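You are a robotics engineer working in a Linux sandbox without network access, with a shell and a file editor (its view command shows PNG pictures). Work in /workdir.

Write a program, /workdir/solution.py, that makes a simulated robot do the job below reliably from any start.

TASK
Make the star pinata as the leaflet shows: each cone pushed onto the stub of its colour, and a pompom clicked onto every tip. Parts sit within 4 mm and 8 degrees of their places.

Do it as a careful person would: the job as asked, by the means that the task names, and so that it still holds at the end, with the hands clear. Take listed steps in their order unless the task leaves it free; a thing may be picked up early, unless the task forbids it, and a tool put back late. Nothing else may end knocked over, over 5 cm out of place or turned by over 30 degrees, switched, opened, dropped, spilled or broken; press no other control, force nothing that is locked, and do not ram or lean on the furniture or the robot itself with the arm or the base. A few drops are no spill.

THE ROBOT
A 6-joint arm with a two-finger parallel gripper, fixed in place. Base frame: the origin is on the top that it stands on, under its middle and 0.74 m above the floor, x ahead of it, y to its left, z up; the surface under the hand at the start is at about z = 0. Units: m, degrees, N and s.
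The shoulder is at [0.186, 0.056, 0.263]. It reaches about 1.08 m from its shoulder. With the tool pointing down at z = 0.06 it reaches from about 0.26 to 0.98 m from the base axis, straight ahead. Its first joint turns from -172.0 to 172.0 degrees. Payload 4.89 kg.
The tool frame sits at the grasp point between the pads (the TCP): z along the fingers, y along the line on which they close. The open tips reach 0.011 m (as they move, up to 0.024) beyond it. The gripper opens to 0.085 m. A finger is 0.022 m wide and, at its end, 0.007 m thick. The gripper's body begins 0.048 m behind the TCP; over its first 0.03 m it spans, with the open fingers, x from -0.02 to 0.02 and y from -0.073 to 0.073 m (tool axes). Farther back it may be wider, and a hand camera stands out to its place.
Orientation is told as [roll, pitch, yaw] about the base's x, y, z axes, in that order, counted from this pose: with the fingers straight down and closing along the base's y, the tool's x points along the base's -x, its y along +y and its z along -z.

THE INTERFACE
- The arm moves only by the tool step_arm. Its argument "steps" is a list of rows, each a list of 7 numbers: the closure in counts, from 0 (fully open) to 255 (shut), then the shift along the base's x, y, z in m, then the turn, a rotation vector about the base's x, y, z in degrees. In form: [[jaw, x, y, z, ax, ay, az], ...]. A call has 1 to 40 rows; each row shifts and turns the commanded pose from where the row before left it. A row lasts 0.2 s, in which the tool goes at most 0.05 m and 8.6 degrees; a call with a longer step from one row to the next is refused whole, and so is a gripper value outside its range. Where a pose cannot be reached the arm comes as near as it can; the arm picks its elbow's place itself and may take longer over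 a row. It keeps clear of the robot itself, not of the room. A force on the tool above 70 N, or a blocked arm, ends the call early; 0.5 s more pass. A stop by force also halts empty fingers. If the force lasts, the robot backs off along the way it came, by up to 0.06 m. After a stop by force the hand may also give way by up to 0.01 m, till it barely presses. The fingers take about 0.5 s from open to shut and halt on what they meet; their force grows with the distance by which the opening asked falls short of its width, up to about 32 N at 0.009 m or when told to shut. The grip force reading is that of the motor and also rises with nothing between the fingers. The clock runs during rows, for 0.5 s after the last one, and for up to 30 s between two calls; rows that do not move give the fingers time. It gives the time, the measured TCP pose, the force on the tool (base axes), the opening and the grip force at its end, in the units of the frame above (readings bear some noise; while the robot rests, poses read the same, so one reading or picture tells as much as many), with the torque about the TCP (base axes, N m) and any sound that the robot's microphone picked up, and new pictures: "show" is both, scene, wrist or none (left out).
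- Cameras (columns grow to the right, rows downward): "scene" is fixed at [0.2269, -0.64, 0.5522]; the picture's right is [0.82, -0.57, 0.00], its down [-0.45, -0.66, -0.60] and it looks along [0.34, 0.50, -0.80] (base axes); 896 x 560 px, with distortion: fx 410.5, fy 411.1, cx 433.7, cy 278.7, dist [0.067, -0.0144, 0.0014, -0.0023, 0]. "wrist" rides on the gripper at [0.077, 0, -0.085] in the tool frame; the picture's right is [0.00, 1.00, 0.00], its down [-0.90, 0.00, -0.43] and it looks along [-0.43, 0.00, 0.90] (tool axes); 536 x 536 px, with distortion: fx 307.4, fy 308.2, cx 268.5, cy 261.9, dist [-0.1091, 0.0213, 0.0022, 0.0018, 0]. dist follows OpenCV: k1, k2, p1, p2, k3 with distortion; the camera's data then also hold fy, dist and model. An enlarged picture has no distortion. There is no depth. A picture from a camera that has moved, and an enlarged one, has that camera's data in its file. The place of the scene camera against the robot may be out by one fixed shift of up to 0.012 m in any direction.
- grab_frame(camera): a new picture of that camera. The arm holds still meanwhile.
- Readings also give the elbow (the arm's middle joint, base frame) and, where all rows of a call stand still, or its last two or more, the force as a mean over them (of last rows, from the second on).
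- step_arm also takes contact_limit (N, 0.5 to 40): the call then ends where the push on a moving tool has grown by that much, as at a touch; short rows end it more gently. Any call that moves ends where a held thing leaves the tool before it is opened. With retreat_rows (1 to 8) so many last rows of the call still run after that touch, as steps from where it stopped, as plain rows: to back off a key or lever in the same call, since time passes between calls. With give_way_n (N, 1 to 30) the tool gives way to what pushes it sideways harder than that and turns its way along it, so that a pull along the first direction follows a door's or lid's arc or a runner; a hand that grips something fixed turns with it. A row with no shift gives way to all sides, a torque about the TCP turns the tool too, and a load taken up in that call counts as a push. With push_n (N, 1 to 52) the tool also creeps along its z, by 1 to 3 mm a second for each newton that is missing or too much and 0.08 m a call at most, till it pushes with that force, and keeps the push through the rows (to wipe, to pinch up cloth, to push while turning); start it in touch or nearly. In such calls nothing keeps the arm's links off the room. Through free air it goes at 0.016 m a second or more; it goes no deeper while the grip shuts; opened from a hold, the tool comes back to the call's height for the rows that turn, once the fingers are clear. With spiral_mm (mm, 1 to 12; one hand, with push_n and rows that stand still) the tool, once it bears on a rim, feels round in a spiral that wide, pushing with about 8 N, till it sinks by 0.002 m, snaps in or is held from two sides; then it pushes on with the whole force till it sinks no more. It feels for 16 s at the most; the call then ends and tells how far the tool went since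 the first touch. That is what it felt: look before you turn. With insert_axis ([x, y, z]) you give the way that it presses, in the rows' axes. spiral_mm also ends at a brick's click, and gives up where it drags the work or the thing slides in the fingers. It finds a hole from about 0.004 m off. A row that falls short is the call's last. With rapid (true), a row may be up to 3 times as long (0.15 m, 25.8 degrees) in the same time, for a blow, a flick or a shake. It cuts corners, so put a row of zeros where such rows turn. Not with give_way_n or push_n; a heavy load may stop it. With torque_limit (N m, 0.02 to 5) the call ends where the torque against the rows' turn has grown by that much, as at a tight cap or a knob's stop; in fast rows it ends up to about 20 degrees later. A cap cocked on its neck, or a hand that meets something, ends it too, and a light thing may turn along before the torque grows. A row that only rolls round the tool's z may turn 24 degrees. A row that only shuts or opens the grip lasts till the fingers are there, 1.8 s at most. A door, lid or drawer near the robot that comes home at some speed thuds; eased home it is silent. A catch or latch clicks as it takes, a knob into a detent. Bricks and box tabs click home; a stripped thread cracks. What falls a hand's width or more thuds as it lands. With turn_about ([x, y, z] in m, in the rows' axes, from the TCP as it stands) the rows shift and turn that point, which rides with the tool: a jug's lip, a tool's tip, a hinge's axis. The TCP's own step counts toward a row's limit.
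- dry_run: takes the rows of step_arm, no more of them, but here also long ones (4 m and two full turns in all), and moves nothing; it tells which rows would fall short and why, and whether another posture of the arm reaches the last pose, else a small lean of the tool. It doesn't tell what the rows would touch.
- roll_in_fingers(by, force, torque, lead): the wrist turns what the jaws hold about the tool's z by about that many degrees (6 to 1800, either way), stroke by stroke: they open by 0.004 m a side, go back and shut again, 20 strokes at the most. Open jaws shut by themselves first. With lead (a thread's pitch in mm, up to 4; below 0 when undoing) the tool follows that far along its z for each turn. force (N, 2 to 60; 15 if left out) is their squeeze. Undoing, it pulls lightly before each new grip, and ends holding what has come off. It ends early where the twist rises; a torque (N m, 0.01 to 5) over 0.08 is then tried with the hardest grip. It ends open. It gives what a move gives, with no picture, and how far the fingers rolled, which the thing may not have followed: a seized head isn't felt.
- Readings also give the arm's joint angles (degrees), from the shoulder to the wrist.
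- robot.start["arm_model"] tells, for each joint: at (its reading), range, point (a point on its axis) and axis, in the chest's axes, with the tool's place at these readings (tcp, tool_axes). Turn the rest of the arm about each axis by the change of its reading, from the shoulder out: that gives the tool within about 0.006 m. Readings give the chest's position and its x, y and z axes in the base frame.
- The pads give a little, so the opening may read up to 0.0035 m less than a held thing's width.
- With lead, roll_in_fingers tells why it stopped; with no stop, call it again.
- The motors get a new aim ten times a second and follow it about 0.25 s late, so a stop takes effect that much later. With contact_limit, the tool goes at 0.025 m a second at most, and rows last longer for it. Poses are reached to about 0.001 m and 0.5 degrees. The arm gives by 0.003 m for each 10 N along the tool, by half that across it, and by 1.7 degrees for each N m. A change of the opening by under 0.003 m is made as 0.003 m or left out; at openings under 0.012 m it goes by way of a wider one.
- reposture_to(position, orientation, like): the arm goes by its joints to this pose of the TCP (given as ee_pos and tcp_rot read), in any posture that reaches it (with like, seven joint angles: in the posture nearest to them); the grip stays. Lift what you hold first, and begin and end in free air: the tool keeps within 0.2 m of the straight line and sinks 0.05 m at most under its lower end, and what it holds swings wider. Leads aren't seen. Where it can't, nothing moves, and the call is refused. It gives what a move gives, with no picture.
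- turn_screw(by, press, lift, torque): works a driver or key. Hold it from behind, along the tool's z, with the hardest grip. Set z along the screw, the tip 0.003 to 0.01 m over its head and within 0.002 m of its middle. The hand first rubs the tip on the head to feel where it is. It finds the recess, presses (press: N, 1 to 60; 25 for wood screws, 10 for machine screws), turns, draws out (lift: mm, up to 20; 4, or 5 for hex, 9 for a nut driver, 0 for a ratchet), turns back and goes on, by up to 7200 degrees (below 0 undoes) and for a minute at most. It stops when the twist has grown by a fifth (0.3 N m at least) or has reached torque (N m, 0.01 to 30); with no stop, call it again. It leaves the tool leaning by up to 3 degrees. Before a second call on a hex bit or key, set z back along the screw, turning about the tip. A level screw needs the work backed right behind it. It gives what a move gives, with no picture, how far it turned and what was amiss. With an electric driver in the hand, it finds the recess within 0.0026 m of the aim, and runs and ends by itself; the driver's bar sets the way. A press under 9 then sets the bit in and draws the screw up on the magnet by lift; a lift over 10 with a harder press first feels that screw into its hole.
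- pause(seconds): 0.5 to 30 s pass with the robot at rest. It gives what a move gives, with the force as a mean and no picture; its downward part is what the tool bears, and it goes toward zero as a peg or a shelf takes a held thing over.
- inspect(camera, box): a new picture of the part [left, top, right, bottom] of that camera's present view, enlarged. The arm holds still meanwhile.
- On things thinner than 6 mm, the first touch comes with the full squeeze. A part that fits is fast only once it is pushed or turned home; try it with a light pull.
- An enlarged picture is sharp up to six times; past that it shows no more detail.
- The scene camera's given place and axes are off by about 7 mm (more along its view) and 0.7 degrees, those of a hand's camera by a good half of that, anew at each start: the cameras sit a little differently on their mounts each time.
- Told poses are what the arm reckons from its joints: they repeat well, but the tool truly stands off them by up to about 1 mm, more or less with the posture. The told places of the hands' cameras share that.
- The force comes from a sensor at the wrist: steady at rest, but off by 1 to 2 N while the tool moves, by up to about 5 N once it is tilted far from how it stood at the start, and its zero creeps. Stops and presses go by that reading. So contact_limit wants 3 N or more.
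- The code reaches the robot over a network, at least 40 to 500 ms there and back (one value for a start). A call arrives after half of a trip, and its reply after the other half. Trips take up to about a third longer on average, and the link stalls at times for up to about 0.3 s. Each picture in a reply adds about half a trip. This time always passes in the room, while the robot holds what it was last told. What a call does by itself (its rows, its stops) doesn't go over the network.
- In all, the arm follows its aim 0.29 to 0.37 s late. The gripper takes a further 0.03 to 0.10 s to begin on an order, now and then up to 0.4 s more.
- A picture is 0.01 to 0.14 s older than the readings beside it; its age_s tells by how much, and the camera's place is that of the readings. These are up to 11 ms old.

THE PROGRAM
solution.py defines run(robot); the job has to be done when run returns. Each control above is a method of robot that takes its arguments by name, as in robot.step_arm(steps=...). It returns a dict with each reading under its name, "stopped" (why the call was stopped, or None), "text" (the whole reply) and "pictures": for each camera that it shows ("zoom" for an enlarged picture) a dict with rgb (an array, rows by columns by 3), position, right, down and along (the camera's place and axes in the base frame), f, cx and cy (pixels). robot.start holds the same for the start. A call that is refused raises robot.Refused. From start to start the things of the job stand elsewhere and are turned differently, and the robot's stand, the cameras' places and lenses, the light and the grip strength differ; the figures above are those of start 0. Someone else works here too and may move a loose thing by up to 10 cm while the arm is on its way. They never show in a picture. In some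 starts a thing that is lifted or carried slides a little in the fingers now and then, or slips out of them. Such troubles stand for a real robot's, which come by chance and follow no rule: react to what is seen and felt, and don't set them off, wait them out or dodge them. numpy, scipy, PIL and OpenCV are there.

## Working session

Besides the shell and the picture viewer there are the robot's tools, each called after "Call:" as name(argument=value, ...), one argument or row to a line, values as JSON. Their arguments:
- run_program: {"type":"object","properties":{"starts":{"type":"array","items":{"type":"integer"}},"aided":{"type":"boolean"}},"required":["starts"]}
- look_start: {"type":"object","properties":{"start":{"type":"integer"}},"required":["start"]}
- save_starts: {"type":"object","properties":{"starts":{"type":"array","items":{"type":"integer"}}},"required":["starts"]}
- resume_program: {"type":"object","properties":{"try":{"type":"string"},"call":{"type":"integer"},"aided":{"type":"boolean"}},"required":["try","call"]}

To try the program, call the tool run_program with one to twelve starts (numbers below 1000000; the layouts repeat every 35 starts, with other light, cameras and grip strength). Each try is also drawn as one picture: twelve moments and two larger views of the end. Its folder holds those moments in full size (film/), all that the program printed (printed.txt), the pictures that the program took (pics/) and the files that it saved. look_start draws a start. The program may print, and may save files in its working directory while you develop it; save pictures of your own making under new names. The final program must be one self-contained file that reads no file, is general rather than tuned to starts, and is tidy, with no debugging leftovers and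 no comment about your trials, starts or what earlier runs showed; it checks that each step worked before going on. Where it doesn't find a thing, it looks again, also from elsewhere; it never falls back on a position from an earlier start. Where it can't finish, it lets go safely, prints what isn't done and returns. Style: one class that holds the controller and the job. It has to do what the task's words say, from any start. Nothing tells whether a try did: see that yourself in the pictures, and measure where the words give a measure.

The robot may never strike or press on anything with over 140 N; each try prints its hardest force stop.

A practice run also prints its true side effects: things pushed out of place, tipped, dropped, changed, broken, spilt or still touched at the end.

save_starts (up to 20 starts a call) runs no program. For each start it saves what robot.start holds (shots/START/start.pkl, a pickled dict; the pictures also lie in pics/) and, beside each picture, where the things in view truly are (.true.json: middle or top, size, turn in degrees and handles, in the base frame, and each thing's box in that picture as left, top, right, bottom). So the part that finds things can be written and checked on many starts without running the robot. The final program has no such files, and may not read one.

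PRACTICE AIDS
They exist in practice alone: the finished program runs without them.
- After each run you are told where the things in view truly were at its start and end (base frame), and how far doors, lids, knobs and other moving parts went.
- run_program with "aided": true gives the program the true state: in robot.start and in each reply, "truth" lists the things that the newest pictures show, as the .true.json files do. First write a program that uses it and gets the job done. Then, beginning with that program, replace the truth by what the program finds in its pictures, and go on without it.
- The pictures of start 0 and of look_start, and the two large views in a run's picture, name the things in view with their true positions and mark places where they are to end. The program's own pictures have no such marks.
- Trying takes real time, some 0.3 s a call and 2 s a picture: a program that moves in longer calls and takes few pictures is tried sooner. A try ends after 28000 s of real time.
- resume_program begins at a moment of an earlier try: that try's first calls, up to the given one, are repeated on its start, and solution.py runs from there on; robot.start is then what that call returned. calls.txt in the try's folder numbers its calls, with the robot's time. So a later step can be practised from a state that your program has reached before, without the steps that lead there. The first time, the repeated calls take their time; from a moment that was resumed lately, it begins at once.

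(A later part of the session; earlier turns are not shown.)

```bash
cd /workdir && cat src/c_motion.py src/d_plan.py
```

```text
class Setback(Exception):
    """A step did not work out; it can be tried again."""


class Pinata:
    """The controller and the job."""

    def __init__(self, robot):
        self.robot, self.reading = robot, robot.start
        self.aim, self.opening = (self.tcp, self.axes), self.reading["gripper_width"]
        self.lens = robot.start["pictures"]["wrist"]
        self.mount, self.calibrated, self.table = np.zeros(6), False, 130 * TABLE_TINT
        self.ball = self.leaflet = self.held = self.lost = None
        self.loose, self.ground = [], []  # the parts on the table, and points known to lie on it
        self.trail, self.blocked = [], []  # the arm's last path, and postures in which it was stopped
        self.placed, self.fitted = set(), set()  # the parts that were put on the ball, and those of them still on it
        self.clicked, self.reseated = set(), Counter()
        self.overshoot, self.swung, self.setbacks, self.sounds = 0.006, 0.0, 0, ""
        self.random = np.random.default_rng(0)

    # ------------------------------------------------------------------ the room

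    def obstacles(self, skip=None):
        """The kit. As fallen parts may lie in a heap, the hand may brush loose parts after some setbacks."""
        return kit_spheres(self.ball, self.fitted, self.loose, skip, 0.002 * max(self.setbacks - 2, 0))

    def clearance(self, q, opening, obstacles, load=None):
        """The least gap between the robot and the room for joint angles (n, 6); NaN counts as a clash.

        The fingers have to work close to things: they get an allowance, and count as clear of the table
        unless they all but touch it. After some setbacks they may brush the leaflet, where a part may have rolled."""
        q, hand = np.atleast_2d(q), hand_spheres(opening)
        fingers, held = WRIST_END + np.flatnonzero(hand[:, 2] > -0.042), np.s_[WRIST_END + len(hand):]
        hand = hand if load is None else np.vstack([hand, load])
        gaps, valid = np.full(len(q), -1.0), np.flatnonzero(~np.isnan(q).any(1))
        for chunk in filter(len, np.array_split(valid, len(valid) // 200 + 1)):
            (points, radii), (tcp, axes) = arm_spheres(q[chunk]), arm_frames(q[chunk])[4:]
            points = np.concatenate([points, tcp[:, None] + hand[:, :3] @ axes.transpose(0, 2, 1)], 1)
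            radii = np.concatenate([radii, hand[:, 3]])
            squares = ((points ** 2).sum(-1)[..., None] + (obstacles[:, :3] ** 2).sum(-1)
                       - 2 * points @ obstacles[:, :3].T)
            kit = (np.sqrt(np.maximum(squares, 0)) - obstacles[:, 3]).min(-1) - radii
            kit[:, fingers] += 0.008
            paper = leaflet_distance(self.leaflet, points) - radii
            paper[:, 0], paper[:, 3:5] = 1.0, paper[:, 3:5] + (0.025, 0.012)  # free_shoulder sees to the shoulder
            paper[:, fingers] += np.clip(0.006 * (self.setbacks - 1), 0.0, 0.018)
            table = points[..., 2] - radii
            table[:, fingers] = np.where(table[:, fingers] > 0.0005, 1.0, table[:, fingers] - 0.0005)
            table[:, held] = 1.0
            gaps[chunk] = np.minimum.reduce([kit, paper, table, gaps_to_robot(points, radii)]).min(1)
        return gaps

    # ------------------------------------------------------------------ moving

    @property
    def tcp(self):
        return np.array(self.reading["ee_pos"], float)

    @property
    def axes(self):
        return Rotation.from_euler("xyz", self.reading["tcp_rot"], degrees=True).as_matrix() @ TOOL_DOWN

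    @property
    def joints(self):
        return np.delete(np.array(self.reading["joint angles"], float), 2)

    def load(self):
        """Spheres in the tool frame that cover what the fingers hold."""
        return None if self.held is None else part_spheres(self.held.kind, self.held.base, self.held.axis)

    def fingers_hold(self, kind):
        return self.reading["grip_force"] > 1.2 and -0.004 < self.reading["gripper_width"] - GRIPS[kind].width < 0.009

    def note(self, reading, doubts=2):
        """Takes in a reply, and with it the sounds and whether the fingers still hold their part.

        The grip force may dip for a moment with the part still held, so a loss counts only if it lasts."""
        self.reading = reading
        self.sounds += str(reading.get("heard", ""))
        if not self.held or self.fingers_hold(self.held.kind):
            return
        if not doubts:
            kind, self.held, self.lost, self.aim = self.held.kind, None, self.tcp, (self.tcp, self.axes)
            raise Setback(f"the {kind} has slipped from the fingers")
        self.note(self.robot.pause(seconds=0.5), doubts - 1)

    def send(self, rows, **options):
        """Runs rows of (shift, turn). Returns whether all of them ran to their end."""
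        jaw = int(np.clip(round(255 * (1 - self.opening / FULL_OPENING)), 0, 255))
        for first in range(0, len(rows), 40):
            batch = np.array(rows[first:first + 40], float)
            reply = self.robot.step_arm(steps=[[jaw, *row] for row in batch.tolist()], **options)
            self.note(reply)
            for row in batch:
                self.aim = (self.aim[0] + row[:3], turn_by(row[3:]) @ self.aim[1])
            if reply["stopped"] or any(words in reply["text"] for words in CUT_SHORT):
                self.aim = (self.tcp, self.axes)
                return False
        return True

    @staticmethod
    def rows_through(poses, pace, swing):
        """Rows that lead through tool poses, at most pace (m) and swing (degrees) a row."""
        rows = []
        for (p0, r0), (p1, r1) in zip(poses, poses[1:]):
            shift, twist = p1 - p0, turn_between(r0, r1)
            count = int(max(1, np.ceil(np.linalg.norm(shift) / pace), np.ceil(np.linalg.norm(twist) / swing)))
            rows += [np.concatenate([shift, twist]) / count] * count
        return rows

    def glide(self, tcp, axes=None, pace=0.015, **options):
        """Moves the tool along a straight line."""
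        goal = (np.asarray(tcp, float), self.aim[1] if axes is None else axes)
        return self.send(self.rows_through([self.aim, goal], pace, 6.0), **options)

    def settle(self, tcp, axes):
        """Moves along a straight line, then takes out what the joints' friction leaves of the way."""
        arrived = self.glide(tcp, axes)
        for _ in range(4):
            if not arrived or np.linalg.norm(tcp - self.tcp) < 0.0004:
                break
            arrived = self.glide(self.aim[0] + 0.8 * (tcp - self.tcp))
        if not arrived:
            self.blocked.append(self.joints)
            raise Setback("the hand was stopped on its way in")

    def set_fingers(self, opening):
        self.opening = opening
        self.send([np.zeros(6)])

    def rest(self):
        """Lets the arm come to rest. Returns the force on the tool."""
        self.note(self.robot.pause(seconds=0.5))
        return np.array(self.reading["wrist_force"], float)

    @staticmethod
    def between(q0, q1, spacing=1.5):
        """Joint angles in even steps from one posture to another."""
        weights = np.array([1.0, 1.0, 0.8, 0.5, 0.5, 0.2])
        count = int(np.ceil(np.linalg.norm((q1 - q0) * weights) / spacing))
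        return np.linspace(q0, q1, max(count, 1) + 1)

    def find_path(self, start, goal, opening, load, margin):
        """Joint waypoints that keep the margin from the room, but for what the two ends lack of it."""
        obstacles = self.obstacles()
        ends = np.array([start, goal])
        end_gaps = self.clearance(ends, opening, obstacles, load)
        end_places = arm_frames(ends)[4]

        def free(q0, q1):
            q = self.between(q0, q1)
            places = arm_frames(q)[4]
            away = np.linalg.norm(places[:, None] - end_places, axis=-1)
            needed = np.minimum(margin, (end_gaps - 0.003 + 0.15 * away).min(1))
            floor = np.minimum(0.07, (end_places[:, 2] - 0.003 + 0.1 * away).min(1))
            return bool((places[:, 2] >= floor).all()
                        and (self.clearance(q[::4], opening, obstacles, load) >= needed[::4]).all()
                        and (self.clearance(q, opening, obstacles, load) >= needed).all())

        def roomy(q):
            return -80 < q[1] + q[2] - q[3] < 80 and self.clearance(q, opening, obstacles, load)[0] >= margin

        if free(start, goal):
            return [start, goal]
        trees = [self.retreats(start, free), self.retreats(goal, free)]
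        for q in self.trail[::-1]:
            parent = next((k for k in range(len(trees[0]))[::-1] if free(trees[0][k][0], q)), None)
            trees[0] += [] if parent is None else [(q, parent)]
        link = self.link_trees(trees, free, roomy)
        return link and self.shortened(self.to_root(trees[0], link[0])[::-1] + self.to_root(trees[1], link[1]), free)

    @staticmethod
    def retreats(root, free):
        """A tree of (joint angles, index of the parent) that leads from a posture up and back."""
        tree, (tcp, axes) = [(root, None)], arm_frames(root)[4:]
        for rise in (0.05, 0.1, 0.16, 0.24):
            for back in (0.0, 0.06):
                q = joint_angles(tcp + rise * UP - back * axes[:, 2], axes)
                if not np.isnan(q).any() and free(root, q):
                    tree.append((q, 0))
        return tree

    @staticmethod
    def to_root(tree, index):
        path = []
        while index is not None:
            q, index = tree[index]
            path.append(q)
        return path

    def link_trees(self, trees, free, roomy):
        """Grows two trees by random postures until they meet. Returns the indices at which they do, or None."""
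        for i, j in sorted(np.ndindex(len(trees[0]), len(trees[1])), key=sum):
            if free(trees[0][i][0], trees[1][j][0]):
                return i, j
        roots = np.array([tree[0][0] for tree in trees])
        low, high = np.maximum(roots.min(0) - 45, JOINT_MIN), np.minimum(roots.max(0) + 45, JOINT_MAX)
        for q in filter(roomy, (self.random.uniform(low, high) for _ in range(1200))):
            link = []
            for tree in trees:
                nearest = np.argsort([np.abs(node - q)[:5].sum() for node, _ in tree])[:3]
                parent = next((int(i) for i in nearest if free(tree[i][0], q)), None)
                if parent is not None:
                    tree.append((q, parent))
                    link.append(len(tree) - 1)
            if len(link) == 2:
                return link
        return None

    def shortened(self, path, free):
        """A path with its corners cut and without needless waypoints."""
        for _ in range(25):
            if len(path) < 3:
                break
            i, j = sorted(self.random.choice(len(path) - 1, 2, replace=False))
            a, b = (path[k] + self.random.random() * (path[k + 1] - path[k]) for k in (i, j))
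            if free(a, b):
                path = path[:i + 1] + [a, b] + path[j + 1:]
        kept = [0]
        while kept[-1] < len(path) - 1:
            kept.append(next((j for j in range(len(path) - 1, kept[-1] + 1, -1) if free(path[kept[-1]], path[j])),
                             kept[-1] + 1))
        return [path[k] for k in kept]

    def travel(self, tcp, axes):
        """Takes the tool to a pose round all known obstacles."""
        goal = joint_angles(tcp, axes)
        if np.isnan(goal).any():
            raise Setback("a pose is out of reach")
        opening, load = max(self.opening, self.reading["gripper_width"]), self.load()
        path = next(filter(None, (self.find_path(self.joints, goal, opening, load, margin)
                                  for margin in (0.025, 0.01, 0.003))), None)
        if path is None:
            raise Setback("there is no free way for the arm")
        self.aim, self.trail = (self.tcp, self.axes), path
        poses = [self.aim]
        for q0, q1 in zip(path, path[1:]):
            q = self.between(q0, q1, spacing=0.25)
            _, _, _, _, places, frames = arm_frames(q)
            pace = np.interp(self.clearance(q[::4], opening, self.obstacles(), load), [0.01, 0.08], [0.014, 0.04])
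            pace = np.repeat(pace, 4)[:len(q) - 1]
            swing = np.degrees(Rotation.from_matrix(frames[1:] @ frames[:-1].transpose(0, 2, 1)).magnitude())
            cost = np.maximum.reduce([np.linalg.norm(np.diff(places, axis=0), axis=1) / pace, swing / 7.0,
                                      np.abs(np.diff(q, axis=0)).max(1) / 8.0])
            total = np.concatenate([[0.0], np.cumsum(cost)])
            marks = np.linspace(0, total[-1], int(np.ceil(total[-1])) + 1)[1:]
            for t in np.interp(marks, total, np.linspace(0, 1, len(q))):
                poses.append(tuple(arm_frames(q0 + t * (q1 - q0))[4:]))
        if not self.send(self.rows_through(poses + [(tcp, axes)], 0.048, 8.4)):
            raise Setback("the arm was stopped on its way")

    # ------------------------------------------------------------------ choosing poses

    def ways(self, held, base, axis, moves, obstacles):
        """Tool poses that bring something in the tool frame to a place, with their least clearance over some moves.

        A move is a shift along the axis, a shift back along the fingers, and the opening."""
        tcp, axes = poses_for(held, base, axis)
        gaps = np.ones(len(tcp))
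        for out, back, opening in moves:
            open_ways = gaps > 0
            q = joint_angles(tcp + out * axis - back * axes[..., 2], axes)[open_ways]
            for posture in self.blocked:
                q[np.abs(q - posture)[:, :5].max(1) < 8] = np.nan
            gaps[open_ways] = np.minimum(gaps[open_ways], self.clearance(q, opening, obstacles))
        return Record(tcp=tcp, axes=axes, gaps=gaps)

    def ways_to_pick(self, held, part, obstacles):
        grip = GRIPS[part.kind]
        moves = [(0, 0, grip.width)] + [(0, back, grip.open) for back in (0, 0.03, 0.06)]
        ways = self.ways(held, part.base, part.axis, moves, obstacles)
        ways.gaps[:] = -1.0 if overhung(part, obstacles) else ways.gaps
        return ways

    def ways_to_fit(self, held, stub, ball, obstacles):
        grip, seat = GRIPS[held.kind], seat_of(ball, held.kind, stub)
        moves = [(-seat.depth, back, grip.open) for back in (0, 0.04)] + [(out, 0, grip.width) for out in (0.005, 0.03)]
        ways = self.ways(held, seat.end, seat.axis, moves, obstacles)
        ways.gaps[:] = ways.gaps if abs(held.lean) < STEEPEST_LEAN else -1.0
        return ways

    def ways_to_click(self, stub, ball, obstacles):
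        """Tool poses in which the shut fingers touch the top of a pompom, with room to press or tap it."""
        pompom = star_part(ball, "pompom", stub)
        top = pompom.base + POMPOM_LENGTH * pompom.axis
        if stub == "pink":
            return self.ways(FINGER_TIPS, top, pompom.axis, [(out, 0, 0.0) for out in (-0.005, 0.03)], obstacles)
        moves = [(out, 0, 0.0) for out in (TAP_SWING, 0.03, -0.03)]
        return joined([self.ways(back, top, pompom.axis, moves, obstacles) for back in FINGER_BACKS])

    def ways_to_shift(self, goal):
        """Tool poses in which the fingers can take the ball to a goal: on its top stub as long as that is bare,
        else astride a side cone."""
        ball, options = self.ball, []
        if self.top_is_bare():
            opening, rise = GRIPS["ball"].open, COLLAR_TOP + (("rosette", "pink") in self.fitted) * ROSETTE_HEIGHT
            holds = [(holding("ball", lean), "pink", ball.centre + rise * UP, UP) for lean in GRIPS["ball"].leans]
        else:
            opening, cones = ASTRIDE_OPENING, [star_part(ball, "cone", stub) for stub in STUB_BEARING]
            holds = [(holding("cone", 80), cone.stub, cone.base + 0.047 * cone.axis, cone.axis) for cone in cones]
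        for held, stub, base, axis in holds:
            ways = self.ways(held, base, axis, [(0, back, opening) for back in (0.03, 0.06)], self.obstacles(skip=stub))
            ways.gaps[np.abs(ways.axes[:, 2, 1]) > 0.3] = -1.0
            former = joint_angles(ways.tcp, ways.axes)
            for place, back in [(place, 0.0) for place in places_between(ball, goal)] + [(goal, 0.04)]:
                tcp, axes = carried(ways.tcp - back * ways.axes[..., 2], ways.axes, ball, place)
                q = joint_angles(tcp, axes)
                q[(ways.gaps <= 0) | ~(np.abs(q - former).max(1) < 45)] = np.nan
                obstacles, former = kit_spheres(place, self.fitted, self.loose, stub), q
                ways.gaps = np.minimum(ways.gaps, self.clearance(q, opening, obstacles))
            options.append(ways)
        return joined(options)

    def best_way(self, ways, least=TIGHT):
        """The pose with room to spare, an upright hand and little travel; after setbacks, not always the same."""
        if ways.gaps.max() < least:
            raise Setback("there is no room for the hand")
        q = np.nan_to_num(joint_angles(ways.tcp, ways.axes))
        merit = (np.minimum(ways.gaps, 0.035) - 0.02 * ways.axes[:, 2, 2] - 1e-5 * np.abs(q - self.joints).sum(1)
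                 + self.random.normal(0, 0.002 * min(self.setbacks, 3), len(q)))
        best = np.argmax(np.where(ways.gaps >= least, merit, -np.inf))
        return ways.tcp[best], ways.axes[best]

    def done(self, kind, stub):
        return (kind, stub) in self.fitted and (kind != "pompom" or stub in self.clicked)

    def steps_left(self):
        """The leaflet's steps, each without what is done. A pompom that is yet to click comes before all else."""
        left = [[entry for entry in step if not self.done(*entry)] for step in STEPS]
        return [[entry for entry in step if entry in self.fitted] or step for step in left if step]

    def top_is_bare(self):
        return ("cone", "pink") not in self.fitted

    def parts_for(self, kind, stub):
        return [part for part in self.loose if (part.kind, part.colour) == (kind, PART_COLOUR.get(kind, stub))]

    def due(self, step):
        return [part for entry in step for part in self.parts_for(*entry)]

    def room_to_pick(self, part, obstacles):
        return most_room(self.ways_to_pick(held, part, obstacles) for held in grips_for(part.kind))

    def pick_gaps(self, part, loose):
        """The clearance of each way to pick a part, with only some of the loose parts about."""
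        obstacles = kit_spheres(self.ball, self.fitted, loose)
        return joined([self.ways_to_pick(held, part, obstacles) for held in grips_for(part.kind)]).gaps

    def swing_for(self, part):
        """How far the leaflet has to be turned back for the arm to pass it to a part, or None if that is no help."""
        leaflet, nothing, kit = self.leaflet, kit_spheres(None, set(), []), self.obstacles()[1:]
        best, most = None, self.room_to_pick(part, nothing) + 0.002
        for twist in np.arange(LEAFLET_SWING, self.swung + 3, -3.5)[::-1]:
            self.leaflet = swung_back(leaflet, self.swung, twist)
            if (leaflet_distance(self.leaflet, kit[:, :3]) - kit[:, 3]).min() < 0.005:
                break
            room = self.room_to_pick(part, nothing)
            if room > most:
                best, most = twist, room
        self.leaflet = leaflet
        return best

    def room_to_fit(self, kind, stub, ball, obstacles):
        """The clearance that the hand has to put a part on the ball and, if it is a pompom, to click it."""
        room = most_room([self.ways_to_click(stub, ball, obstacles)]) if kind == "pompom" else ROOMY
        if room < 0 or (kind, stub) in self.fitted:
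            return room
        return min(room, most_room(self.ways_to_fit(held, stub, ball, obstacles) for held in grips_for(kind)[:3]))

    def room_now(self, ball, hopeless=0.0):
        """The clearance that the hand would have in the easiest work of the present step, were the ball here."""
        best = hopeless
        for kind, stub in self.steps_left()[0]:
            parts = self.parts_for(kind, stub) if (kind, stub) not in self.fitted else []
            room = self.room_to_fit(kind, stub, ball, kit_spheres(ball, self.fitted, self.loose, stub))
            if parts and room > best:
                room = min(room, max(self.room_to_pick(part, kit_spheres(ball, self.fitted, self.loose, part))
                                     for part in parts))
            best = max(best, room)
            if best >= ROOMY:
                break
        return best

    def room_ahead(self, ball, hopeless=0.0):
        """The least clearance that the hand would have in all the fitting that is left, were the ball here."""
        left, least = [entry for step in self.steps_left() for entry in step], ROOMY
        for kind, stub in sorted(left, key=lambda entry: (entry[0] != "pompom", -outwardness(ball, entry[1]))):
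            drift = (kind == "pompom") * TAP_DRIFT * stub_end(ball, stub)[1] * (1, 1, 0)
            place = Record(centre=ball.centre + drift, bearing=ball.bearing)
            star = kit_spheres(place, WHOLE if kind == "pompom" else ARMS, [], stub)
            least = min(least, self.room_to_fit(kind, stub, place, star))
            if least <= hopeless:
                break
        return least

    def barring(self, goal, things):
        """Those of the loose parts, or the leaflet, that the ball would come too near on its way to a goal."""
        swept = np.array([kit_spheres(place, self.fitted, [])[1:] for place in places_between(self.ball, goal)])
        found = []
        for thing in things:
            if thing is self.leaflet:
                gaps = leaflet_distance(thing, swept[..., :3])
            else:
                spheres = part_spheres(thing.kind, thing.base, thing.axis)
                gaps = (np.linalg.norm(swept[:, :, None, :3] - spheres[:, :3], axis=-1) - spheres[:, 3]).min(-1)
            gaps = (gaps - swept[..., 3]).min(1)
            if gaps.min() < min(0.012, gaps[0] - 0.002):
                found.append(thing)
        return found

    def other_spots(self):
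        """Places on the table for the ball, first those that are near and have no loose part on the way."""
        spots = np.array([self.ball.centre * (1, 1, 0), *self.free_spots(self.ball.centre, 0.053)])
        costs = np.linalg.norm(spots - spots[0], axis=1)
        for part in self.loose:
            passing = np.linspace(spots[0], spots, 9)[1:, :, :2] - part.spot
            costs += 0.15 * (np.linalg.norm(passing, axis=-1).min(0) < 0.075 + RESTING[part.kind][1])
        return [Record(centre=spot + BALL_HEIGHT * UP, bearing=self.ball.bearing + twist)
                for spot in spots[np.argsort(costs)] for twist in (0, -10, 10, -20, 20, 30)]

    def other_bearings(self):
        """Places of the ball turned on its spot, the least turned first."""
        return [Record(centre=self.ball.centre, bearing=self.ball.bearing + way * twist)
                for twist in range(20, 71, 10) for way in (1, -1)]

    def best_place(self, goals, room_at, least):
        """The first goal for the ball that is roomy, else the one with the most room beyond the least.

        Returns it with the ways to take the ball there, or None."""
        fixed = [self.leaflet] + [part for part in self.loose if self.room_to_pick(part, self.obstacles(part)) < TIGHT]
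        best = None
        for goal in goals:
            room = room_at(goal, least)
            ways = room > least and not self.barring(goal, fixed) and self.ways_to_shift(goal)
            if ways and ways.gaps.max() >= TIGHT / 2:
                best, least = (goal, ways), room + 0.002
                if room >= ROOMY:
                    break
        return best

    def choose(self, step, only=None):
        """The stub of a step, the loose part and the grip that leave the most room to pick and to fit, or None.

        Where no grip serves for both, it is one to pick with; the part then has to be taken anew elsewhere."""
        kind, options = step[0][0], []
        stubs = [stub for _, stub in step if self.room_to_fit(kind, stub, self.ball, self.obstacles(stub)) >= TIGHT]
        for rank, held in enumerate(grips_for(kind)):
            picks = {}
            for stub in stubs:
                room = self.ways_to_fit(held, stub, self.ball, self.obstacles(stub)).gaps.max()
                for part in (part for part in self.parts_for(kind, stub) if only is None or part is only):
                    if id(part) not in picks:
                        picks[id(part)] = self.ways_to_pick(held, part, self.obstacles(part)).gaps.max()
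                    if picks[id(part)] >= TIGHT:
                        merit = min(room if room >= TIGHT else picks[id(part)] - 9, picks[id(part)], 0.016)
                        options.append((merit - 0.002 * rank + 0.001 * part.score, stub, part, held))
            if options and max(option[0] for option in options) > ROOMY - 0.002 * rank:
                break
        return max(options, key=lambda option: option[0])[1:] if options else None
```

```bash
cd /workdir && cat src/e_look.py && cat src/z_debug.py
```

```text
    # ------------------------------------------------------------------ looking

    def picture(self, point=None, radius=0.0):
        """A view through the wrist camera, enlarged round a point if one is given."""
        self.rest()
        lens, size = self.lens, self.lens["rgb"].shape[0]
        matrix = np.array([[lens["f"], 0, lens["cx"]], [0, lens["fy"], lens["cy"]], [0, 0, 1]], float)
        distortion = np.array(lens["dist"], float)
        if point is None:
            shot = self.robot.grab_frame(camera="wrist")["pictures"]["wrist"]
            f = 0.92 * lens["f"]
            straight = np.array([[f, 0, lens["cx"]], [0, f, lens["cy"]], [0, 0, 1]], float)
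            rgb = cv2.undistort(shot["rgb"], matrix, distortion, None, straight)
            white = np.full((size, size), 255, np.uint8)
            blind = grow(cv2.undistort(white, matrix, distortion, None, straight) < 255, 1)
        else:
            up, right, ahead = (self.axes.T @ (point - self.tcp) - CAMERA_PLACE) @ turn("y", -CAMERA_TILT)
            local = np.array([[right, -up, max(ahead, 0.02)]])
            pixel = cv2.projectPoints(local, np.zeros(3), np.zeros(3), matrix, distortion)[0].ravel()
            half = int(np.clip(radius * lens["f"] / local[0, 2], size / 12 + 1, size / 2 - 1))
            x, y = (int(value) for value in np.clip(pixel, half, size - half))
            shot = self.robot.inspect(camera="wrist", box=[x - half, y - half, x + half, y + half])["pictures"]["zoom"]
            f, rgb = shot["f"], shot["rgb"]
            blind = np.zeros(rgb.shape[:2], bool)
        view = remounted(Record(rgb=rgb, f=f, centre=np.array([shot["cx"], shot["cy"]]), tool=(self.tcp, self.axes),
                                told=(np.array(shot["position"], float),
                                      np.column_stack([shot["right"], shot["down"], shot["along"]]))), self.mount)
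        view.hand = blind | hidden_by_hand(view, self.reading["gripper_width"], 0.004 if point is None else 0.0015)
        view.blind = view.hand | (grow(silhouette(view, self.held_piece()), 0.02 * f) if self.held else False)
        view.table = table_colour(rgb, view.blind, self.table)
        if point is None:
            self.table = view.table
        smooth = cv2.GaussianBlur(rgb.astype(np.float32), (0, 0), 0.7)
        view.masks, view.hue = colour_masks(smooth, view.table)
        view.tone = np.sqrt(smooth)
        return view

    def go_and_look(self, point, distance, bearings=(0,), tilts=(0,), rolls=range(0, 360, 20), unhidden=0.0):
        """Brings the camera to a distance from a point, seen from one of the bearings and tilts from the vertical.

        The star must not hide what lies within the radius 'unhidden' of the point."""
        b, t, r = (grid.ravel() for grid in np.meshgrid(bearings, tilts, rolls))
        squint = turn("x", 24 if self.held else 0) @ turn("y", CAMERA_TILT - 13)  # past the fingers and their part
        axes = turn("z", b) @ turn("y", t) @ turn("z", r - b) @ squint @ TOOL_DOWN
        tcp = point + distance * direction(b, 90 - t) - axes @ CAMERA_PLACE
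        q = joint_angles(tcp, axes)
        gaps = self.clearance(q, self.opening, self.obstacles(), self.load())
        if unhidden:
            star = kit_spheres(self.ball, self.fitted, []) - (*point, 0)
            ahead = np.maximum(direction(b, 90 - t) @ star[:, :3].T, 0)
            gaps[((star[:, :3] ** 2).sum(1) - ahead ** 2 < (star[:, 3] + unhidden) ** 2).any(1)] = -1.0
        if gaps.max() < 0.02:
            return False
        cost = (np.abs(np.nan_to_num(q) - self.joints).sum(1) + 20 * t
                + self.random.normal(0, 15 * self.setbacks, len(q)))
        best = np.argmin(np.where(gaps >= 0.02, cost, np.inf))
        try:
            self.travel(tcp[best], axes[best])
        except Setback:
            return False
        return True

    def look_down_on(self, point, distance, radius=0.0):
        """Brings the camera over a point, or as nearly over it as the arm can. If the point is that of a thing with
        a radius, it looks past the star where there is a way to."""
        for unhidden in sorted({radius, 0.0}, reverse=True):
            for farther, tilts in ((0.0, (0,)), (0.0, (10, 20, 30)), (0.12, (0, 15, 30, 45))):
                bearings = range(0, 360, 45) if any(tilts) else (0,)
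                if self.go_and_look(point, distance + farther, bearings, tilts, unhidden=unhidden):
                    return
        raise Setback("the camera cannot get a view")

    def furniture(self):
        """The pieces that are no part of the kit."""
        plate = piece("plate", None, PLATE_MIDDLE, np.eye(3))
        return [plate] + (plain(leaflet_pieces(self.leaflet)) if self.leaflet else [])

    def surroundings(self):
        """All that may hide a loose part."""
        return self.furniture() + (plain(ball_pieces(self.ball, self.fitted)) if self.ball else [])

    def wanted(self):
        """The (kind, colour) of each part that is still to be fitted."""
        return [(kind, PART_COLOUR.get(kind, stub)) for step in STEPS for kind, stub in step
                if (kind, stub) not in self.fitted]

    def missing(self):
        """The (kind, colour) of each wanted part whose place is not known."""
        return list((Counter(self.wanted()) - Counter((part.kind, part.colour) for part in self.loose)).elements())

    def inland(self, spots):
        """How far spots lie within the part of the table that things have been seen to stand on."""
        if not self.ground:
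            return np.full(len(spots), -np.inf)
        hull = cv2.convexHull(1000 * np.array(self.ground, np.float32))
        return np.array([cv2.pointPolygonTest(hull, 1000 * spot[:2], True) for spot in spots]) / 1000

    def take_stock(self, view):
        """Brings the list of loose parts up to date with a picture."""
        others = self.surroundings()
        hidden = view.blind | np.any([silhouette(view, solid) for solid in others], 0)
        self.loose = [part for part in self.loose if not gone(view, part, hidden)]
        for part in find_parts(view, sorted(set(self.wanted())), others, self.calibrated):
            if part.posture != "upright" and self.inland([part.spot])[0] < -0.1:
                continue
            part.range = np.linalg.norm(part.base - view.eye)
            same = [old for old in self.loose if np.linalg.norm(old.spot - part.spot)
                    < 0.85 * (RESTING[old.kind][1] + RESTING[part.kind][1])]
            if any(old.kind == "pompom" and old.posture != "upright" and np.linalg.norm(old.spot - part.spot) < 0.01
                   for old in same):
                continue  # how it lies was learnt from closer up
            if not same or part.score - part.range > max(old.score - old.range for old in same) - 0.1:
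                self.loose = [old for old in self.loose if not any(old is other for other in same)] + [part]

    def survey(self, enough, distance, start=None):
        """Looks the table over, outward from a point or from the middle of what is known, until enough() says so."""
        grid = np.mgrid[-1:1:distance / 2, -1:1:distance / 2].reshape(2, -1).T + self.random.uniform(0, distance / 2, 2)
        spots = [SHOULDER * (1, 1, 0) + (*spot, 0) for spot in grid
                 if 0.28 < np.linalg.norm(spot) < 0.98 and abs(bearing_of(spot)) < 150]
        views = []
        while spots and not (views and enough(views)):
            known = np.array([part.base for part in self.loose] + [self.ball.centre if self.ball else self.tcp])
            known[:, 2] = 0.0
            middle = known.mean(0) if start is None else start
            costs = [np.linalg.norm(spot - middle) if not self.ball or max(
                self.inland([spot])[0], -np.linalg.norm(known - spot, axis=1).min()) > -0.4 * distance else np.inf
                for spot in spots]
            if min(costs) == np.inf:
                break
            if self.go_and_look(spots.pop(int(np.argmin(costs))), distance, range(0, 360, 45), (0, 12, 24)):
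                view = self.picture()
                view.ball = find_ball(view, self.fitted, self.furniture())
                if view.ball and not (self.ball and np.linalg.norm(view.ball.centre - self.ball.centre) < 0.025):
                    self.ball = view.ball
                self.take_stock(view)
                views.append(view)
        return views

    def look_round(self):
        """Looks for the leaflet without swinging the arm round, as the shoulder might brush it."""
        self.glide(self.tcp + max(0.0, 0.42 - self.tcp[2]) * UP, pace=0.03)
        views, swivel = [], self.joints[0]
        for pan in (55, 90, 125):
            self.travel(*arm_frames([swivel, -15, 85, 65, pan, 0])[4:])
            views.append(self.picture())
            self.ball = self.ball or find_ball(views[-1], self.fitted, self.furniture())
        return self.ball and find_leaflet(views, self.ball, self.surroundings())

    def swing_leaflet(self, leaflet, twist):
        """Turns the leaflet's near end back, out of the arm's way. It has to be found anew afterwards."""
        edge, axes = top_edge(leaflet)
        self.leaflet, self.opening = leaflet, 0.05
        try:
            self.travel(edge - 0.07 * axes[:, 2], axes)
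            self.settle(edge, axes)
            self.set_fingers(0.0)
            goal, self.swung = swung_back(leaflet, self.swung, twist), twist
            self.send(self.rows_through([self.aim, top_edge(goal)], 0.003, 1.0), contact_limit=25.0)
        finally:
            self.leaflet = None
            self.let_go(0.05)
            self.glide(self.aim[0] + 0.1 * UP)

    def free_shoulder(self):
        """Sees to it that the leaflet stands outside the sweep of the shoulder."""
        leaflet = self.look_round()
        if not leaflet or leaflet.share < 0.45:
            return
        for twist in np.linspace(0, LEAFLET_SWING / 3, 6):
            edge, axes = top_edge(swung_back(leaflet, 0.0, twist))
            if np.linalg.norm(edge + LEAFLET_WIDTH / 2 * axes[:, 0] - SHOULDER) > SHOULDER_SWEEP:
                break
        if twist:
            self.swing_leaflet(leaflet, twist)

    def find_room(self):
        """Finds the ball, the leaflet and the parts."""
        def all_found(views):
            return (len(views) >= 5 and self.ball and not self.missing()
                    and find_leaflet(views, self.ball, self.surroundings()))

        if not self.setbacks and not self.calibrated:
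            self.free_shoulder()
        self.opening = FULL_OPENING
        views = self.survey(all_found, 0.62)
        leaflet = self.ball and find_leaflet(views[:8], self.ball, self.surroundings())
        for side in (-50, 50) if leaflet else ():
            if self.go_and_look(leaflet.foot + turn("z", leaflet.bearing) @ (0, 0.07, 0.13), 0.5,
                                leaflet.bearing - 90 + np.array([0.4, 0.7, 1, 1.5]) * side, (25, 35, 45)):
                views.append(self.picture())
        leaflet = leaflet and find_leaflet(views[-2:], self.ball, self.surroundings())
        if not leaflet or leaflet.share < 0.35 - 0.05 * self.setbacks:
            raise Setback("the ball or the leaflet is not to be seen")
        self.leaflet = leaflet
        self.loose = [part for part in self.loose if leaflet_distance(leaflet, part.base) > 0.005]
        corners = self.leaflet.foot + [(-0.2, 0, 0), (0.2, 0, 0), (0, 0.15, 0)] @ turn("z", self.leaflet.bearing).T
        self.ground += [point[:2] for point in (*corners, *(self.ball.centre + 0.053 * direction(range(0, 360, 30))))]
        for part in sorted(self.loose, key=lambda part: np.linalg.norm(part.base - self.ball.centre)):
            if part.posture == "upright" and self.inland([part.spot])[0] > -0.25:
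                self.ground += [part.spot + step[:2] for step in 0.02 * direction(range(0, 360, 90))]

    def calibrate(self):
        """Learns from pictures of the ball how the camera sits on its mount."""
        self.look_at_ball()
        views, facing = [], bearing_of(self.ball.centre - SHOULDER)
        for distance, bearing, tilt, roll, aside in MOUNT_VIEWS:
            spread = np.array([0, 20, -20, 40, -40])
            if self.go_and_look(self.ball.centre + aside * direction(facing + roll + 90), distance,
                                facing + bearing + spread, (tilt, tilt + 8), facing + roll + spread):
                views.append(self.picture(self.ball.centre, 0.1))
        if len(views) < 5:
            raise Setback("the ball cannot be seen from enough sides")
        mount, ball, _ = fit_mount(views, self.ball, self.furniture())
        if min(refit_ball([remounted(view, mount)], ball, self.fitted, [], (0.003, 0.0015))[1] for view in views) < 0.5:
            raise Setback("the pictures of the ball disagree")
        self.mount, self.ball, self.calibrated = mount, ball, True

    def look_at_ball(self):
        """Measures the ball from above, and the loose parts round it."""
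        for _ in range(3):
            self.look_down_on(self.ball.centre, 0.52 if self.fitted else 0.44)
            view, former = self.picture(), self.ball
            self.ball = find_ball(view, self.fitted, self.furniture()) or former
            if self.ball is former:
                self.survey(lambda views: views[-1].ball, 0.5, former.centre)
            elif np.linalg.norm(self.ball.centre - former.centre) < 0.04:
                close = self.picture(self.ball.centre, 0.19 if self.fitted else 0.1)
                self.ball, _ = refit_ball([close], self.ball, self.fitted, self.furniture(), (0.004, 0.002, 0.0015))
                self.take_stock(view)
                return close
        raise Setback("the ball is not to be seen")



# ---- development layer
import pickle, time, traceback
np.set_printoptions(suppress=True,precision=4,linewidth=170)
LOG=open('log.txt','w'); ME=[None]; COUNT=[0]
def log(*a):
    print('[%.0f]'%ME[0].reading['time'],*a,file=LOG,flush=True)
def mm(v): return (np.asarray(v)*1000).round(1).tolist()
def draw(v,pieces):
    im=v.rgb[:,:,::-1].copy(); im[v.blind]=im[v.blind]//2+30
    for s in pieces: cv2.drawContours(im,cv2.findContours(silhouette(v,s),cv2.RETR_LIST,cv2.CHAIN_APPROX_NONE)[0],-1,(255,255,0),1)
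    return im
def snap(tag,v,pieces): cv2.imwrite('v%03d_%s.jpg'%(v.n,tag),draw(v,pieces),[1,80])
_picture=Pinata.picture
def picture(s,*a,**k):
    v=_picture(s,*a,**k); COUNT[0]+=1; v.n=COUNT[0]
    d={k:x for k,x in vars(v).items() if k not in('masks','hue','tone','hand')}; d['blind']=np.packbits(v.blind); d['rgb']=cv2.imencode('.jpg',v.rgb,[1,97,cv2.IMWRITE_JPEG_SAMPLING_FACTOR,cv2.IMWRITE_JPEG_SAMPLING_FACTOR_444])[1]; d['truth']=s.robot.truth
    d['state']=dict(ball=s.ball and vars(s.ball),leaflet=s.leaflet and vars(s.leaflet),fitted=set(s.fitted),held=s.held and vars(s.held),mount=s.mount,loose=[vars(p) for p in s.loose],width=s.reading['gripper_width'])
    pickle.dump(d,open('v%03d.pkl'%v.n,'wb')); return v
Pinata.picture=picture
_send=Pinata.send
def send(s,rows,**o):
    ok=_send(s,rows,**o)
    if not ok: log('CUT',s.joints,s.reading['stopped'],[l for l in s.reading['text'].split('\n') if not l.startswith(('ee_','tcp_','wrist_t','joint','elbow','chest','time'))][:6])
    TR.append((s.tcp,np.array(s.reading['wrist_force'])))
    if s.reading.get('heard'): log('heard',s.reading['heard'])
    return ok
Pinata.send=send
_setback=Setback.__init__
def setback(e,*a): _setback(e,*a); log('SETBACK',*a,[f.name+':%d'%f.lineno for f in traceback.extract_stack()[-5:-1]])
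Setback.__init__=setback
_init=Pinata.__init__
class Proxy:
    def __init__(p,r): p.r=r; p.n=0; p.truth=None; p.start=r.start; p.Refused=r.Refused
    def __getattr__(p,k):
        def f(**a):
            r=getattr(p.r,k)(**a); p.n+=1; p.truth=r.get('truth'); return r
        return f
def init(s,robot):
    import os
    res=robot.start['time']>0 and pickle.load(open('/workdir/tmp/resume.pkl','rb'))
    if res: robot.start['pictures']={'wrist':res['lens']}; robot.start={**res['reading'],**robot.start}
    _init(s,Proxy(robot)); ME[0]=s
    if res: s.robot.n=res.pop('n'); COUNT[0]=res.pop('count'); res.pop('reading'); res.pop('aim',0); res.pop('pressed',0); vars(s).update(res)
_advance=Pinata.advance
def advance(s):
    d={k:v for k,v in vars(s).items() if k!='robot'}; d['n']=s.robot.n; d['count']=COUNT[0]; d['reading']={k:v for k,v in s.reading.items() if k!='pictures'}
    pickle.dump(d,open('s%04d.pkl'%s.robot.n,'wb')); log('---- call',s.robot.n,'fitted',len(s.fitted),'clicked',len(s.clicked)); return _advance(s)
Pinata.advance=advance
Pinata.__init__=init
def wrap(name,before=None,after=None):
    f=getattr(Pinata,name)
    def g(s,*a,**k):
        if before: log(name,before(s,*a,**k))
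        r=f(s,*a,**k)
        if after: log(name,'->',after(s,r,*a,**k))
        return r
    setattr(Pinata,name,g)
_fit_piece=fit_piece
def fit_piece(views,solid,pivot,others,spread,reaches):
    r,share=_fit_piece(views,solid,pivot,others,spread,reaches); l=solid.axes.T@(pivot-solid.origin)
    log('  fit_piece',solid.colour,[v.n for v in views],'shift',mm(r.origin+r.axes@l-pivot),'tilt %.1f share %.2f'%(angle_between(r.axes[:,2],solid.axes[:,2]),share))
    for v in views: snap('piece',v,[r])
    return r,share
_centre=centre_pompom
def centre_pompom(v,solid,reach):
    r,c=_centre(v,solid,reach); log('  rings',v.n,mm((r.origin-solid.origin)@frame_along(r.axes[:,2],v.tool[1][:,1])[:,:2]),'%.2f'%c); snap('piece',v,[r]); return r,c
_examine=examine
def examine(view,part,others):
    global QUIET
    QUIET=True; r=_examine(view,part,others); QUIET=False
    log('  examine',view.n,mm(r.spot),r.posture,round(r.bearing)); snap('part',view,[part_piece(r)])
    return r
_refit=refit; QUIET=False
def refit(views,part,others,reaches):
    r,share=_refit(views,part,others,reaches)
    if reaches is CLOSE_UP and not QUIET: log('  refit',views[0].n,mm(r.spot-part.spot),'share %.2f'%share,r.posture,round(r.bearing)); snap('part',views[0],[part_piece(r)])
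    return r,share
_find_leaflet=find_leaflet
def find_leaflet(views,ball,others):
    r=_find_leaflet(views,ball,others)
    if r:
        A=turn('z',r.bearing); e=np.linspace(r.foot+A@(.21,.1485,0),r.foot+A@(-.21,.1485,0),99)
        log('  leaflet',[v.n for v in views],mm(r.foot[:2]),'%.1f share %.2f d %.3f'%(r.bearing,r.share,np.linalg.norm((e-SHOULDER)[:,:2],axis=1).min()))
        for v in views: snap('leaf',v,leaflet_pieces(r))
    return r
wrap('find_room',after=lambda s,r:('leaflet',s.leaflet.foot[:2].round(3),round(s.leaflet.bearing),len(s.loose),s.missing()))
wrap('swing_leaflet',before=lambda s,l,t:(mm(l.foot[:2]),round(l.bearing,1),s.swung,t),after=lambda s,r,l,t:mm(s.tcp))
wrap('calibrate',after=lambda s,r:(mm(s.mount[:3]),s.mount[3:].round(2)))
wrap('look_at_ball',after=lambda s,r:(r.n,mm(s.ball.centre[:2]),round(float(s.ball.bearing)%360,1),snap('ball',r,ball_pieces(s.ball,s.fitted)) or len(s.loose)))
wrap('pick',before=lambda s,p,h,*a:(p.kind,p.colour,p.posture,mm(p.spot),h.lean,a),after=lambda s,r,p,h,*a:(s.reading['gripper_width'],s.reading['grip_force']))
wrap('fit',before=lambda s:(s.held.kind,s.held.stub)); wrap('set_down',after=lambda s,r,*a:mm(s.loose[-1].spot)); wrap('survey',before=lambda s,e,*a:(s.missing()[:3],a),after=lambda s,r,*a:(len(r),s.missing()[:3]))
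wrap('click',before=lambda s,stub:(stub,s.overshoot)); wrap('press_top',after=lambda s,r,*a:s.sounds)
wrap('shift_ball',before=lambda s,g,w:(s.top_is_bare(),mm(s.ball.centre[:2]),round(s.ball.bearing%360),'to',mm(g.centre[:2]),round(g.bearing%360),mm(w.gaps.max())))
_make_room=Pinata.make_room
def make_room(s):
    t=time.process_time()
    try: return _make_room(s)
    finally:
        if time.process_time()-t>3: log('  make_room cpu %.0f'%(time.process_time()-t))
Pinata.make_room=make_room
_proud=Pinata.stands_proud
def stands_proud(s,v,stub):
    r=_proud(s,v,stub); r and log('PROUD',stub); return r
Pinata.stands_proud=stands_proud
_rest=Pinata.rest; TR=[]
def rest(s):
    F=_rest(s); f=__import__('sys')._getframe(1)
    if f.f_code.co_name=='pick' and 'zero' in f.f_locals: log('  landing %.1f'%np.linalg.norm(F-f.f_locals['zero']),f.f_locals['part'].kind,f.f_locals['held'].lean)
    TR[:]=[(s.tcp,F)]; return F
Pinata.rest=rest
_slide=Pinata.slide
def slide(s,seat,line,goal,zero,limit,pat):
    TR.clear(); p0=s.tcp; d=st=None
    try: d,st=_slide(s,seat,line,goal,zero,limit,pat); return d,st
    finally:
        A=level_frame(seat.axis); log('  slide%s %s/%.1f'%('' if goal>0 else '-off',d and round(d*1e3,1),seat.depth*1e3),st,'end(h,v)',mm((s.tcp-p0)@A[:,:2]),' '.join('%.0f(%.1f,%.1f):%.1f(%.1f,%.1f)'%(*(1e3*(p-p0)@A*(1,1,-1))[[2,0,1]],*((F-zero)@A)[[2,0,1]]) for p,F in TR if np.linalg.norm(F-zero)>1.0))
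Pinata.slide=slide
_check=Pinata.check_star
def check_star(s,v):
    f=set(s.fitted); _check(s,v)
    if f!=s.fitted: log('STRUCK OFF',f-s.fitted)
Pinata.check_star=check_star
_run=run
def run(robot):
    t=time.process_time(); open('t0.txt','w').write(str(time.time()))
    try: _run(robot)
    finally:
        s=ME[0]; L=open('log.txt').read(); print('fitted',len(s.fitted),'clicked',len(s.clicked),'setbacks',L.count('SETBACK'),'pics',COUNT[0],'cpu %.0f'%(time.process_time()-t))
```

```bash
cd /workdir && ls && cat tmp/ed.py && cat tmp/rsim.py && cat tmp/mkres.py && cat tmp/st.py
```

```text
__pycache__
build.sh
pics
runs
shots
solution.py
src
src_ctx10a
src_ctx10b
src_ctx11a
src_ctx12a
src_ctx12b
src_ctx13a
src_ctx14a
src_ctx5
src_ctx7a
src_ctx8a
src_ctx9a
src_ctx9b
start0
tmp
def sub(fn,a,b):
    fn='/workdir/src/'+fn+'.py'; s=open(fn).read(); assert s.count(a)==1,(fn,a,s.count(a)); open(fn,'w').write(s.replace(a,b))
def between(fn,a,b,new):
    fn='/workdir/src/'+fn+'.py'; s=open(fn).read(); assert s.count(a)==1,(fn,a,s.count(a)); i=s.index(a); j=s.index(b,i+len(a)) if b else len(s); open(fn,'w').write(s[:i]+new+s[j:])
import sys
src=open('/workdir/tmp/ksim.py').read().split("if __name__=='__main__'")[0]
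exec(src)
LF3=pickle.load(open('/workdir/tmp/leaflets3.pkl','rb'))
for k in range(35):
    if LF[k] is None: LF[k]={a:b for a,b in LF3[k].items() if a!='swung'}
from scipy.stats import norm
_step=Bot.step_arm
def step(b,steps,**k):
    s=b.sim; p=b.tcp.copy()
    if s.held:
        names=[f.name for f in traceback.extract_stack()]
        phase='sight' if 'measure_seat' in names else 'down' if 'set_down' in names else 'fit' if 'fit' in names else 'lift' if 'pick' in names else 'look'
        if phase=='sight':
            s.nsight=getattr(s,'nsight',0)+1; phase='carry' if s.last not in('carry','sight') else 'sight'
        s.last=phase
        lf=s.lf0; A=turn('z',lf.bearing)
        for r in steps:
            d=np.array(r[1:4]); p=p+d
            if np.linalg.norm(d)<0.003: continue
            land=(p+d/0.2*(np.sqrt(2*max(p[2],0)/9.8)+0.12)-lf.foot)@A; sg=0.45*p[2]+0.005
            stay=(norm.cdf((0.22-land[1])/sg)-norm.cdf((-0.49-land[1])/sg))*(norm.cdf((0.65-land[0])/sg)-norm.cdf((-0.65-land[0])/sg))
            s.rows.append((id(s.held),s.held.kind,phase,1-stay,p[2],land[1])); s.keep.append(s.held)
    return _step(b,steps,**k)
Bot.step_arm=step
_i=Sim.__init__
def init(s,*a): _i(s,*a); s.rows=[]; s.keep=[]; s.lf0=Record(**vars(s.leaflet)); s.last=None; s.b0=((s.ball.centre-s.lf0.foot)@turn('z',s.lf0.bearing))[:2]
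Sim.__init__=init
from collections import defaultdict
import io,contextlib
tot=defaultdict(float); n=0; allr=[]; nrows=0
for st in map(int,sys.argv[3:]):
    with contextlib.redirect_stdout(io.StringIO()): s=one(st,int(sys.argv[2]),float(sys.argv[1]))
    cnt=Counter(r[0] for r in s.rows); per=defaultdict(float)
    for i,kind,phase,risk,*_ in s.rows: per[phase]+=risk/cnt[i]/15; per[kind]+=risk/cnt[i]/15; per['all']+=risk/cnt[i]/15
    b1=((s.ball.centre-s.lf0.foot)@turn('z',s.lf0.bearing))[:2]
    ev=[e for e in s.events if e[1]!='pick']
    print(st,'OK' if not s.steps_left() else 'FAIL','risk %.3f'%per['all'],'ball',s.b0.round(2),b1.round(2),'carries',len(cnt),'rows',len(s.rows),'t %.0f'%s.robot.t,[e[1:3] for e in ev if e[1] in('SB','SHIFT','TURN','NAN POSE')][:6],flush=True)
    for k in per: tot[k]+=per[k]
    n+=1; tot['carries']+=len(cnt); tot['rows']+=len(s.rows); tot['rowrisk']+=sum(r[3] for r in s.rows)
print({k:round(float(v)/n,4) for k,v in tot.items()})
import sys,pickle
d=pickle.load(open(f'/workdir/runs/{sys.argv[1]}/s{int(sys.argv[2]):04d}.pkl','rb'))
for p in d['loose']+[d['held']]:
    if p and p.kind=='rosette': p.colour='gold'
pickle.dump(d,open('/workdir/tmp/resume.pkl','wb'))
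exec(open('/workdir/solution.py').read()); exec(open('/workdir/tmp/dev.py').read())
def state(run,n):
    d=pickle.load(open(f'/workdir/runs/{run}/s{n:04d}.pkl','rb')); p=Pinata.__new__(Pinata); vars(p).update(d); return p
def table(p,part,obs=None):
    obs=p.obstacles(part) if obs is None else obs
    return {h.lean:(round(1e3*p.ways_to_pick(h,part,obs).gaps.max(),1)) for h in grips_for(part.kind)}
```

```bash
cd /workdir && grep -n "^def " src/b_vision.py && sed -n '/^def stub_end/,/^def leaflet_pieces/p' src/b_vision.py | head -190
```

```text
1:def lathe(profile, spacing=0.012):
10:def leaflet_sheet(reach):
37:def piece(shape, colour, origin, axes):
42:def project(view, points):
48:def rays(view, pixels):
53:def sample(image, pixels, outside=0):
60:def silhouette(view, solid):
71:def table_colour(rgb, blind, former):
79:def colour_masks(smooth, table):
91:def hidden_by_hand(view, opening, margin):
109:def grow(mask, pixels):
114:def distance_to(view, solid):
118:def match_outlines(view, pieces, reach):
158:def fit_outlines(scenes, start, spread, reaches):
193:def likeness(view, solid, hidden):
211:def part_piece(part, colour=True):
215:def resting(kind, colour, spot, posture, bearing=0.0):
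225:def stood_up(part):
232:def refit(views, part, others, reaches):
242:def explain_blob(view, kind, colour, middle, hidden, postures):
259:def stands_out(view, pompom, hidden):
265:def patches(view, mask, kind, colour, crowded):
288:def find_parts(view, kinds, others, crowded):
313:def gone(view, part, hidden):
319:def star_part(ball, kind, colour, sagging=True):
331:def stub_piece(ball, colour, ringed):
337:def ball_pieces(ball, fitted):
344:def plain(pieces):
349:def ball_at(x):
353:def refit_ball(views, ball, fitted, others, reaches):
359:def find_ball(view, fitted, others):
379:def leaflet_pieces(leaflet):
383:def find_leaflet(views, ball, others):
419:def remounted(view, mount):
426:def fit_mount(views, ball, others):
437:def displaced(solid, pivot, x):
444:def fit_piece(views, solid, pivot, others, spread, reaches):
456:def edges_in(view, blur):
463:def centre_pompom(view, solid, reach):
489:def examine(view, pompom, others):
510:def kit_spheres(ball, fitted, loose, skip=None, slack=0.0):
526:def overhung(part, obstacles):
534:def stub_end(ball, stub):
539:def outwardness(ball, stub):
544:def places_between(ball, goal):
551:def carried(tcp, axes, ball, place):
557:def seat_of(ball, kind, stub):
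568:def leaflet_distance(leaflet, points):
579:def swung_back(leaflet, done, twist):
590:def top_edge(leaflet):
def stub_end(ball, stub):
    axis = star_part(ball, "cone", stub, sagging=False).axis
    return ball.centre + (TOP_STUB_END if stub == "pink" else SIDE_STUB_END) * axis, axis


def outwardness(ball, stub):
    """How far a stub points away from the robot."""
    return stub_end(ball, stub)[1] @ unit((ball.centre - SHOULDER) * (1, 1, 0))


def places_between(ball, goal):
    """Places of the ball, close together, on its straight way to a goal."""
    shift, twist = goal.centre - ball.centre, goal.bearing - ball.bearing
    return [Record(centre=ball.centre + share * shift, bearing=ball.bearing + share * twist)
            for share in np.linspace(0, 1, int(max(np.linalg.norm(shift) / 0.02, abs(twist) / 8)) + 2)]


def carried(tcp, axes, ball, place):
    """Tool poses as they become when they go along with the ball to another place."""
    twist = turn("z", place.bearing - ball.bearing)
    return place.centre + (tcp - ball.centre) @ twist.T, twist @ axes


def seat_of(ball, kind, stub):
    """What a part goes onto: its piece, its end and axis, how deep the part slides on and how wide it is."""
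    if kind == "pompom":
        cone = star_part(ball, "cone", stub)
        return Record(piece=part_piece(cone), length=CONE_LENGTH, end=cone.base + CONE_LENGTH * cone.axis,
                      axis=cone.axis, depth=CONE_LENGTH - PIN_FOOT, radius=0.007)
    end, axis = stub_end(ball, stub)
    return Record(piece=stub_piece(ball, stub, kind == "cone"), length=(end - ball.centre) @ axis, end=end, axis=axis,
                  depth=(end - star_part(ball, kind, stub, sagging=False).base) @ axis, radius=STUB_RADIUS)


def leaflet_distance(leaflet, points):
    """Distance to the wedge that holds the leaflet and its stand. Until it is found it may stand anywhere."""
    if leaflet is None:
        return np.maximum(points[..., 2] - 0.26, 0.36 - np.linalg.norm(points[..., :2] - SHOULDER[:2], axis=-1))
    x, y, z = np.moveaxis((points - leaflet.foot) @ turn("z", leaflet.bearing), -1, 0)
    _, c, s = direction(90, LEAFLET_LEAN)
    faces = np.array([np.abs(x) - LEAFLET_WIDTH / 2, z * c - y * s,
                      np.maximum(y * c + z * s - LEAFLET_HEIGHT, y - LEAFLET_DEPTH)])
    return np.linalg.norm(np.maximum(faces, 0), axis=0) + np.minimum(faces.max(0), 0) - 0.008


def swung_back(leaflet, done, twist):
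    """The leaflet once its end near the robot, turned back by so many degrees already, is turned back to twist.

    Its middle gives way only in the first third of the swing."""
    axes = turn("z", leaflet.bearing)
    side = np.sign((leaflet.foot - SHOULDER) @ axes[:, 0])
    shift = LEAFLET_PLAY * np.diff(np.minimum(3 * np.array([done, twist]) / LEAFLET_SWING, 1)) * axes @ (side, 1, 0)
    bearing = leaflet.bearing - side * (twist - done)
    return Record(foot=leaflet.foot + shift + (axes - turn("z", bearing)) @ (0, 0.085, 0), bearing=bearing)


def top_edge(leaflet):
    """The tool pose that holds the leaflet by the middle of its top edge. The tool's x points to the near end."""
    board = turn("z", leaflet.bearing) @ frame_along(direction(90, LEAFLET_LEAN), (1, 0, 0))
    edge = leaflet.foot + LEAFLET_HEIGHT * board[:, 2]
    return edge, frame_along(-board[:, 2], np.sign((SHOULDER - edge) @ board[:, 0]) * board[:, 0])
```

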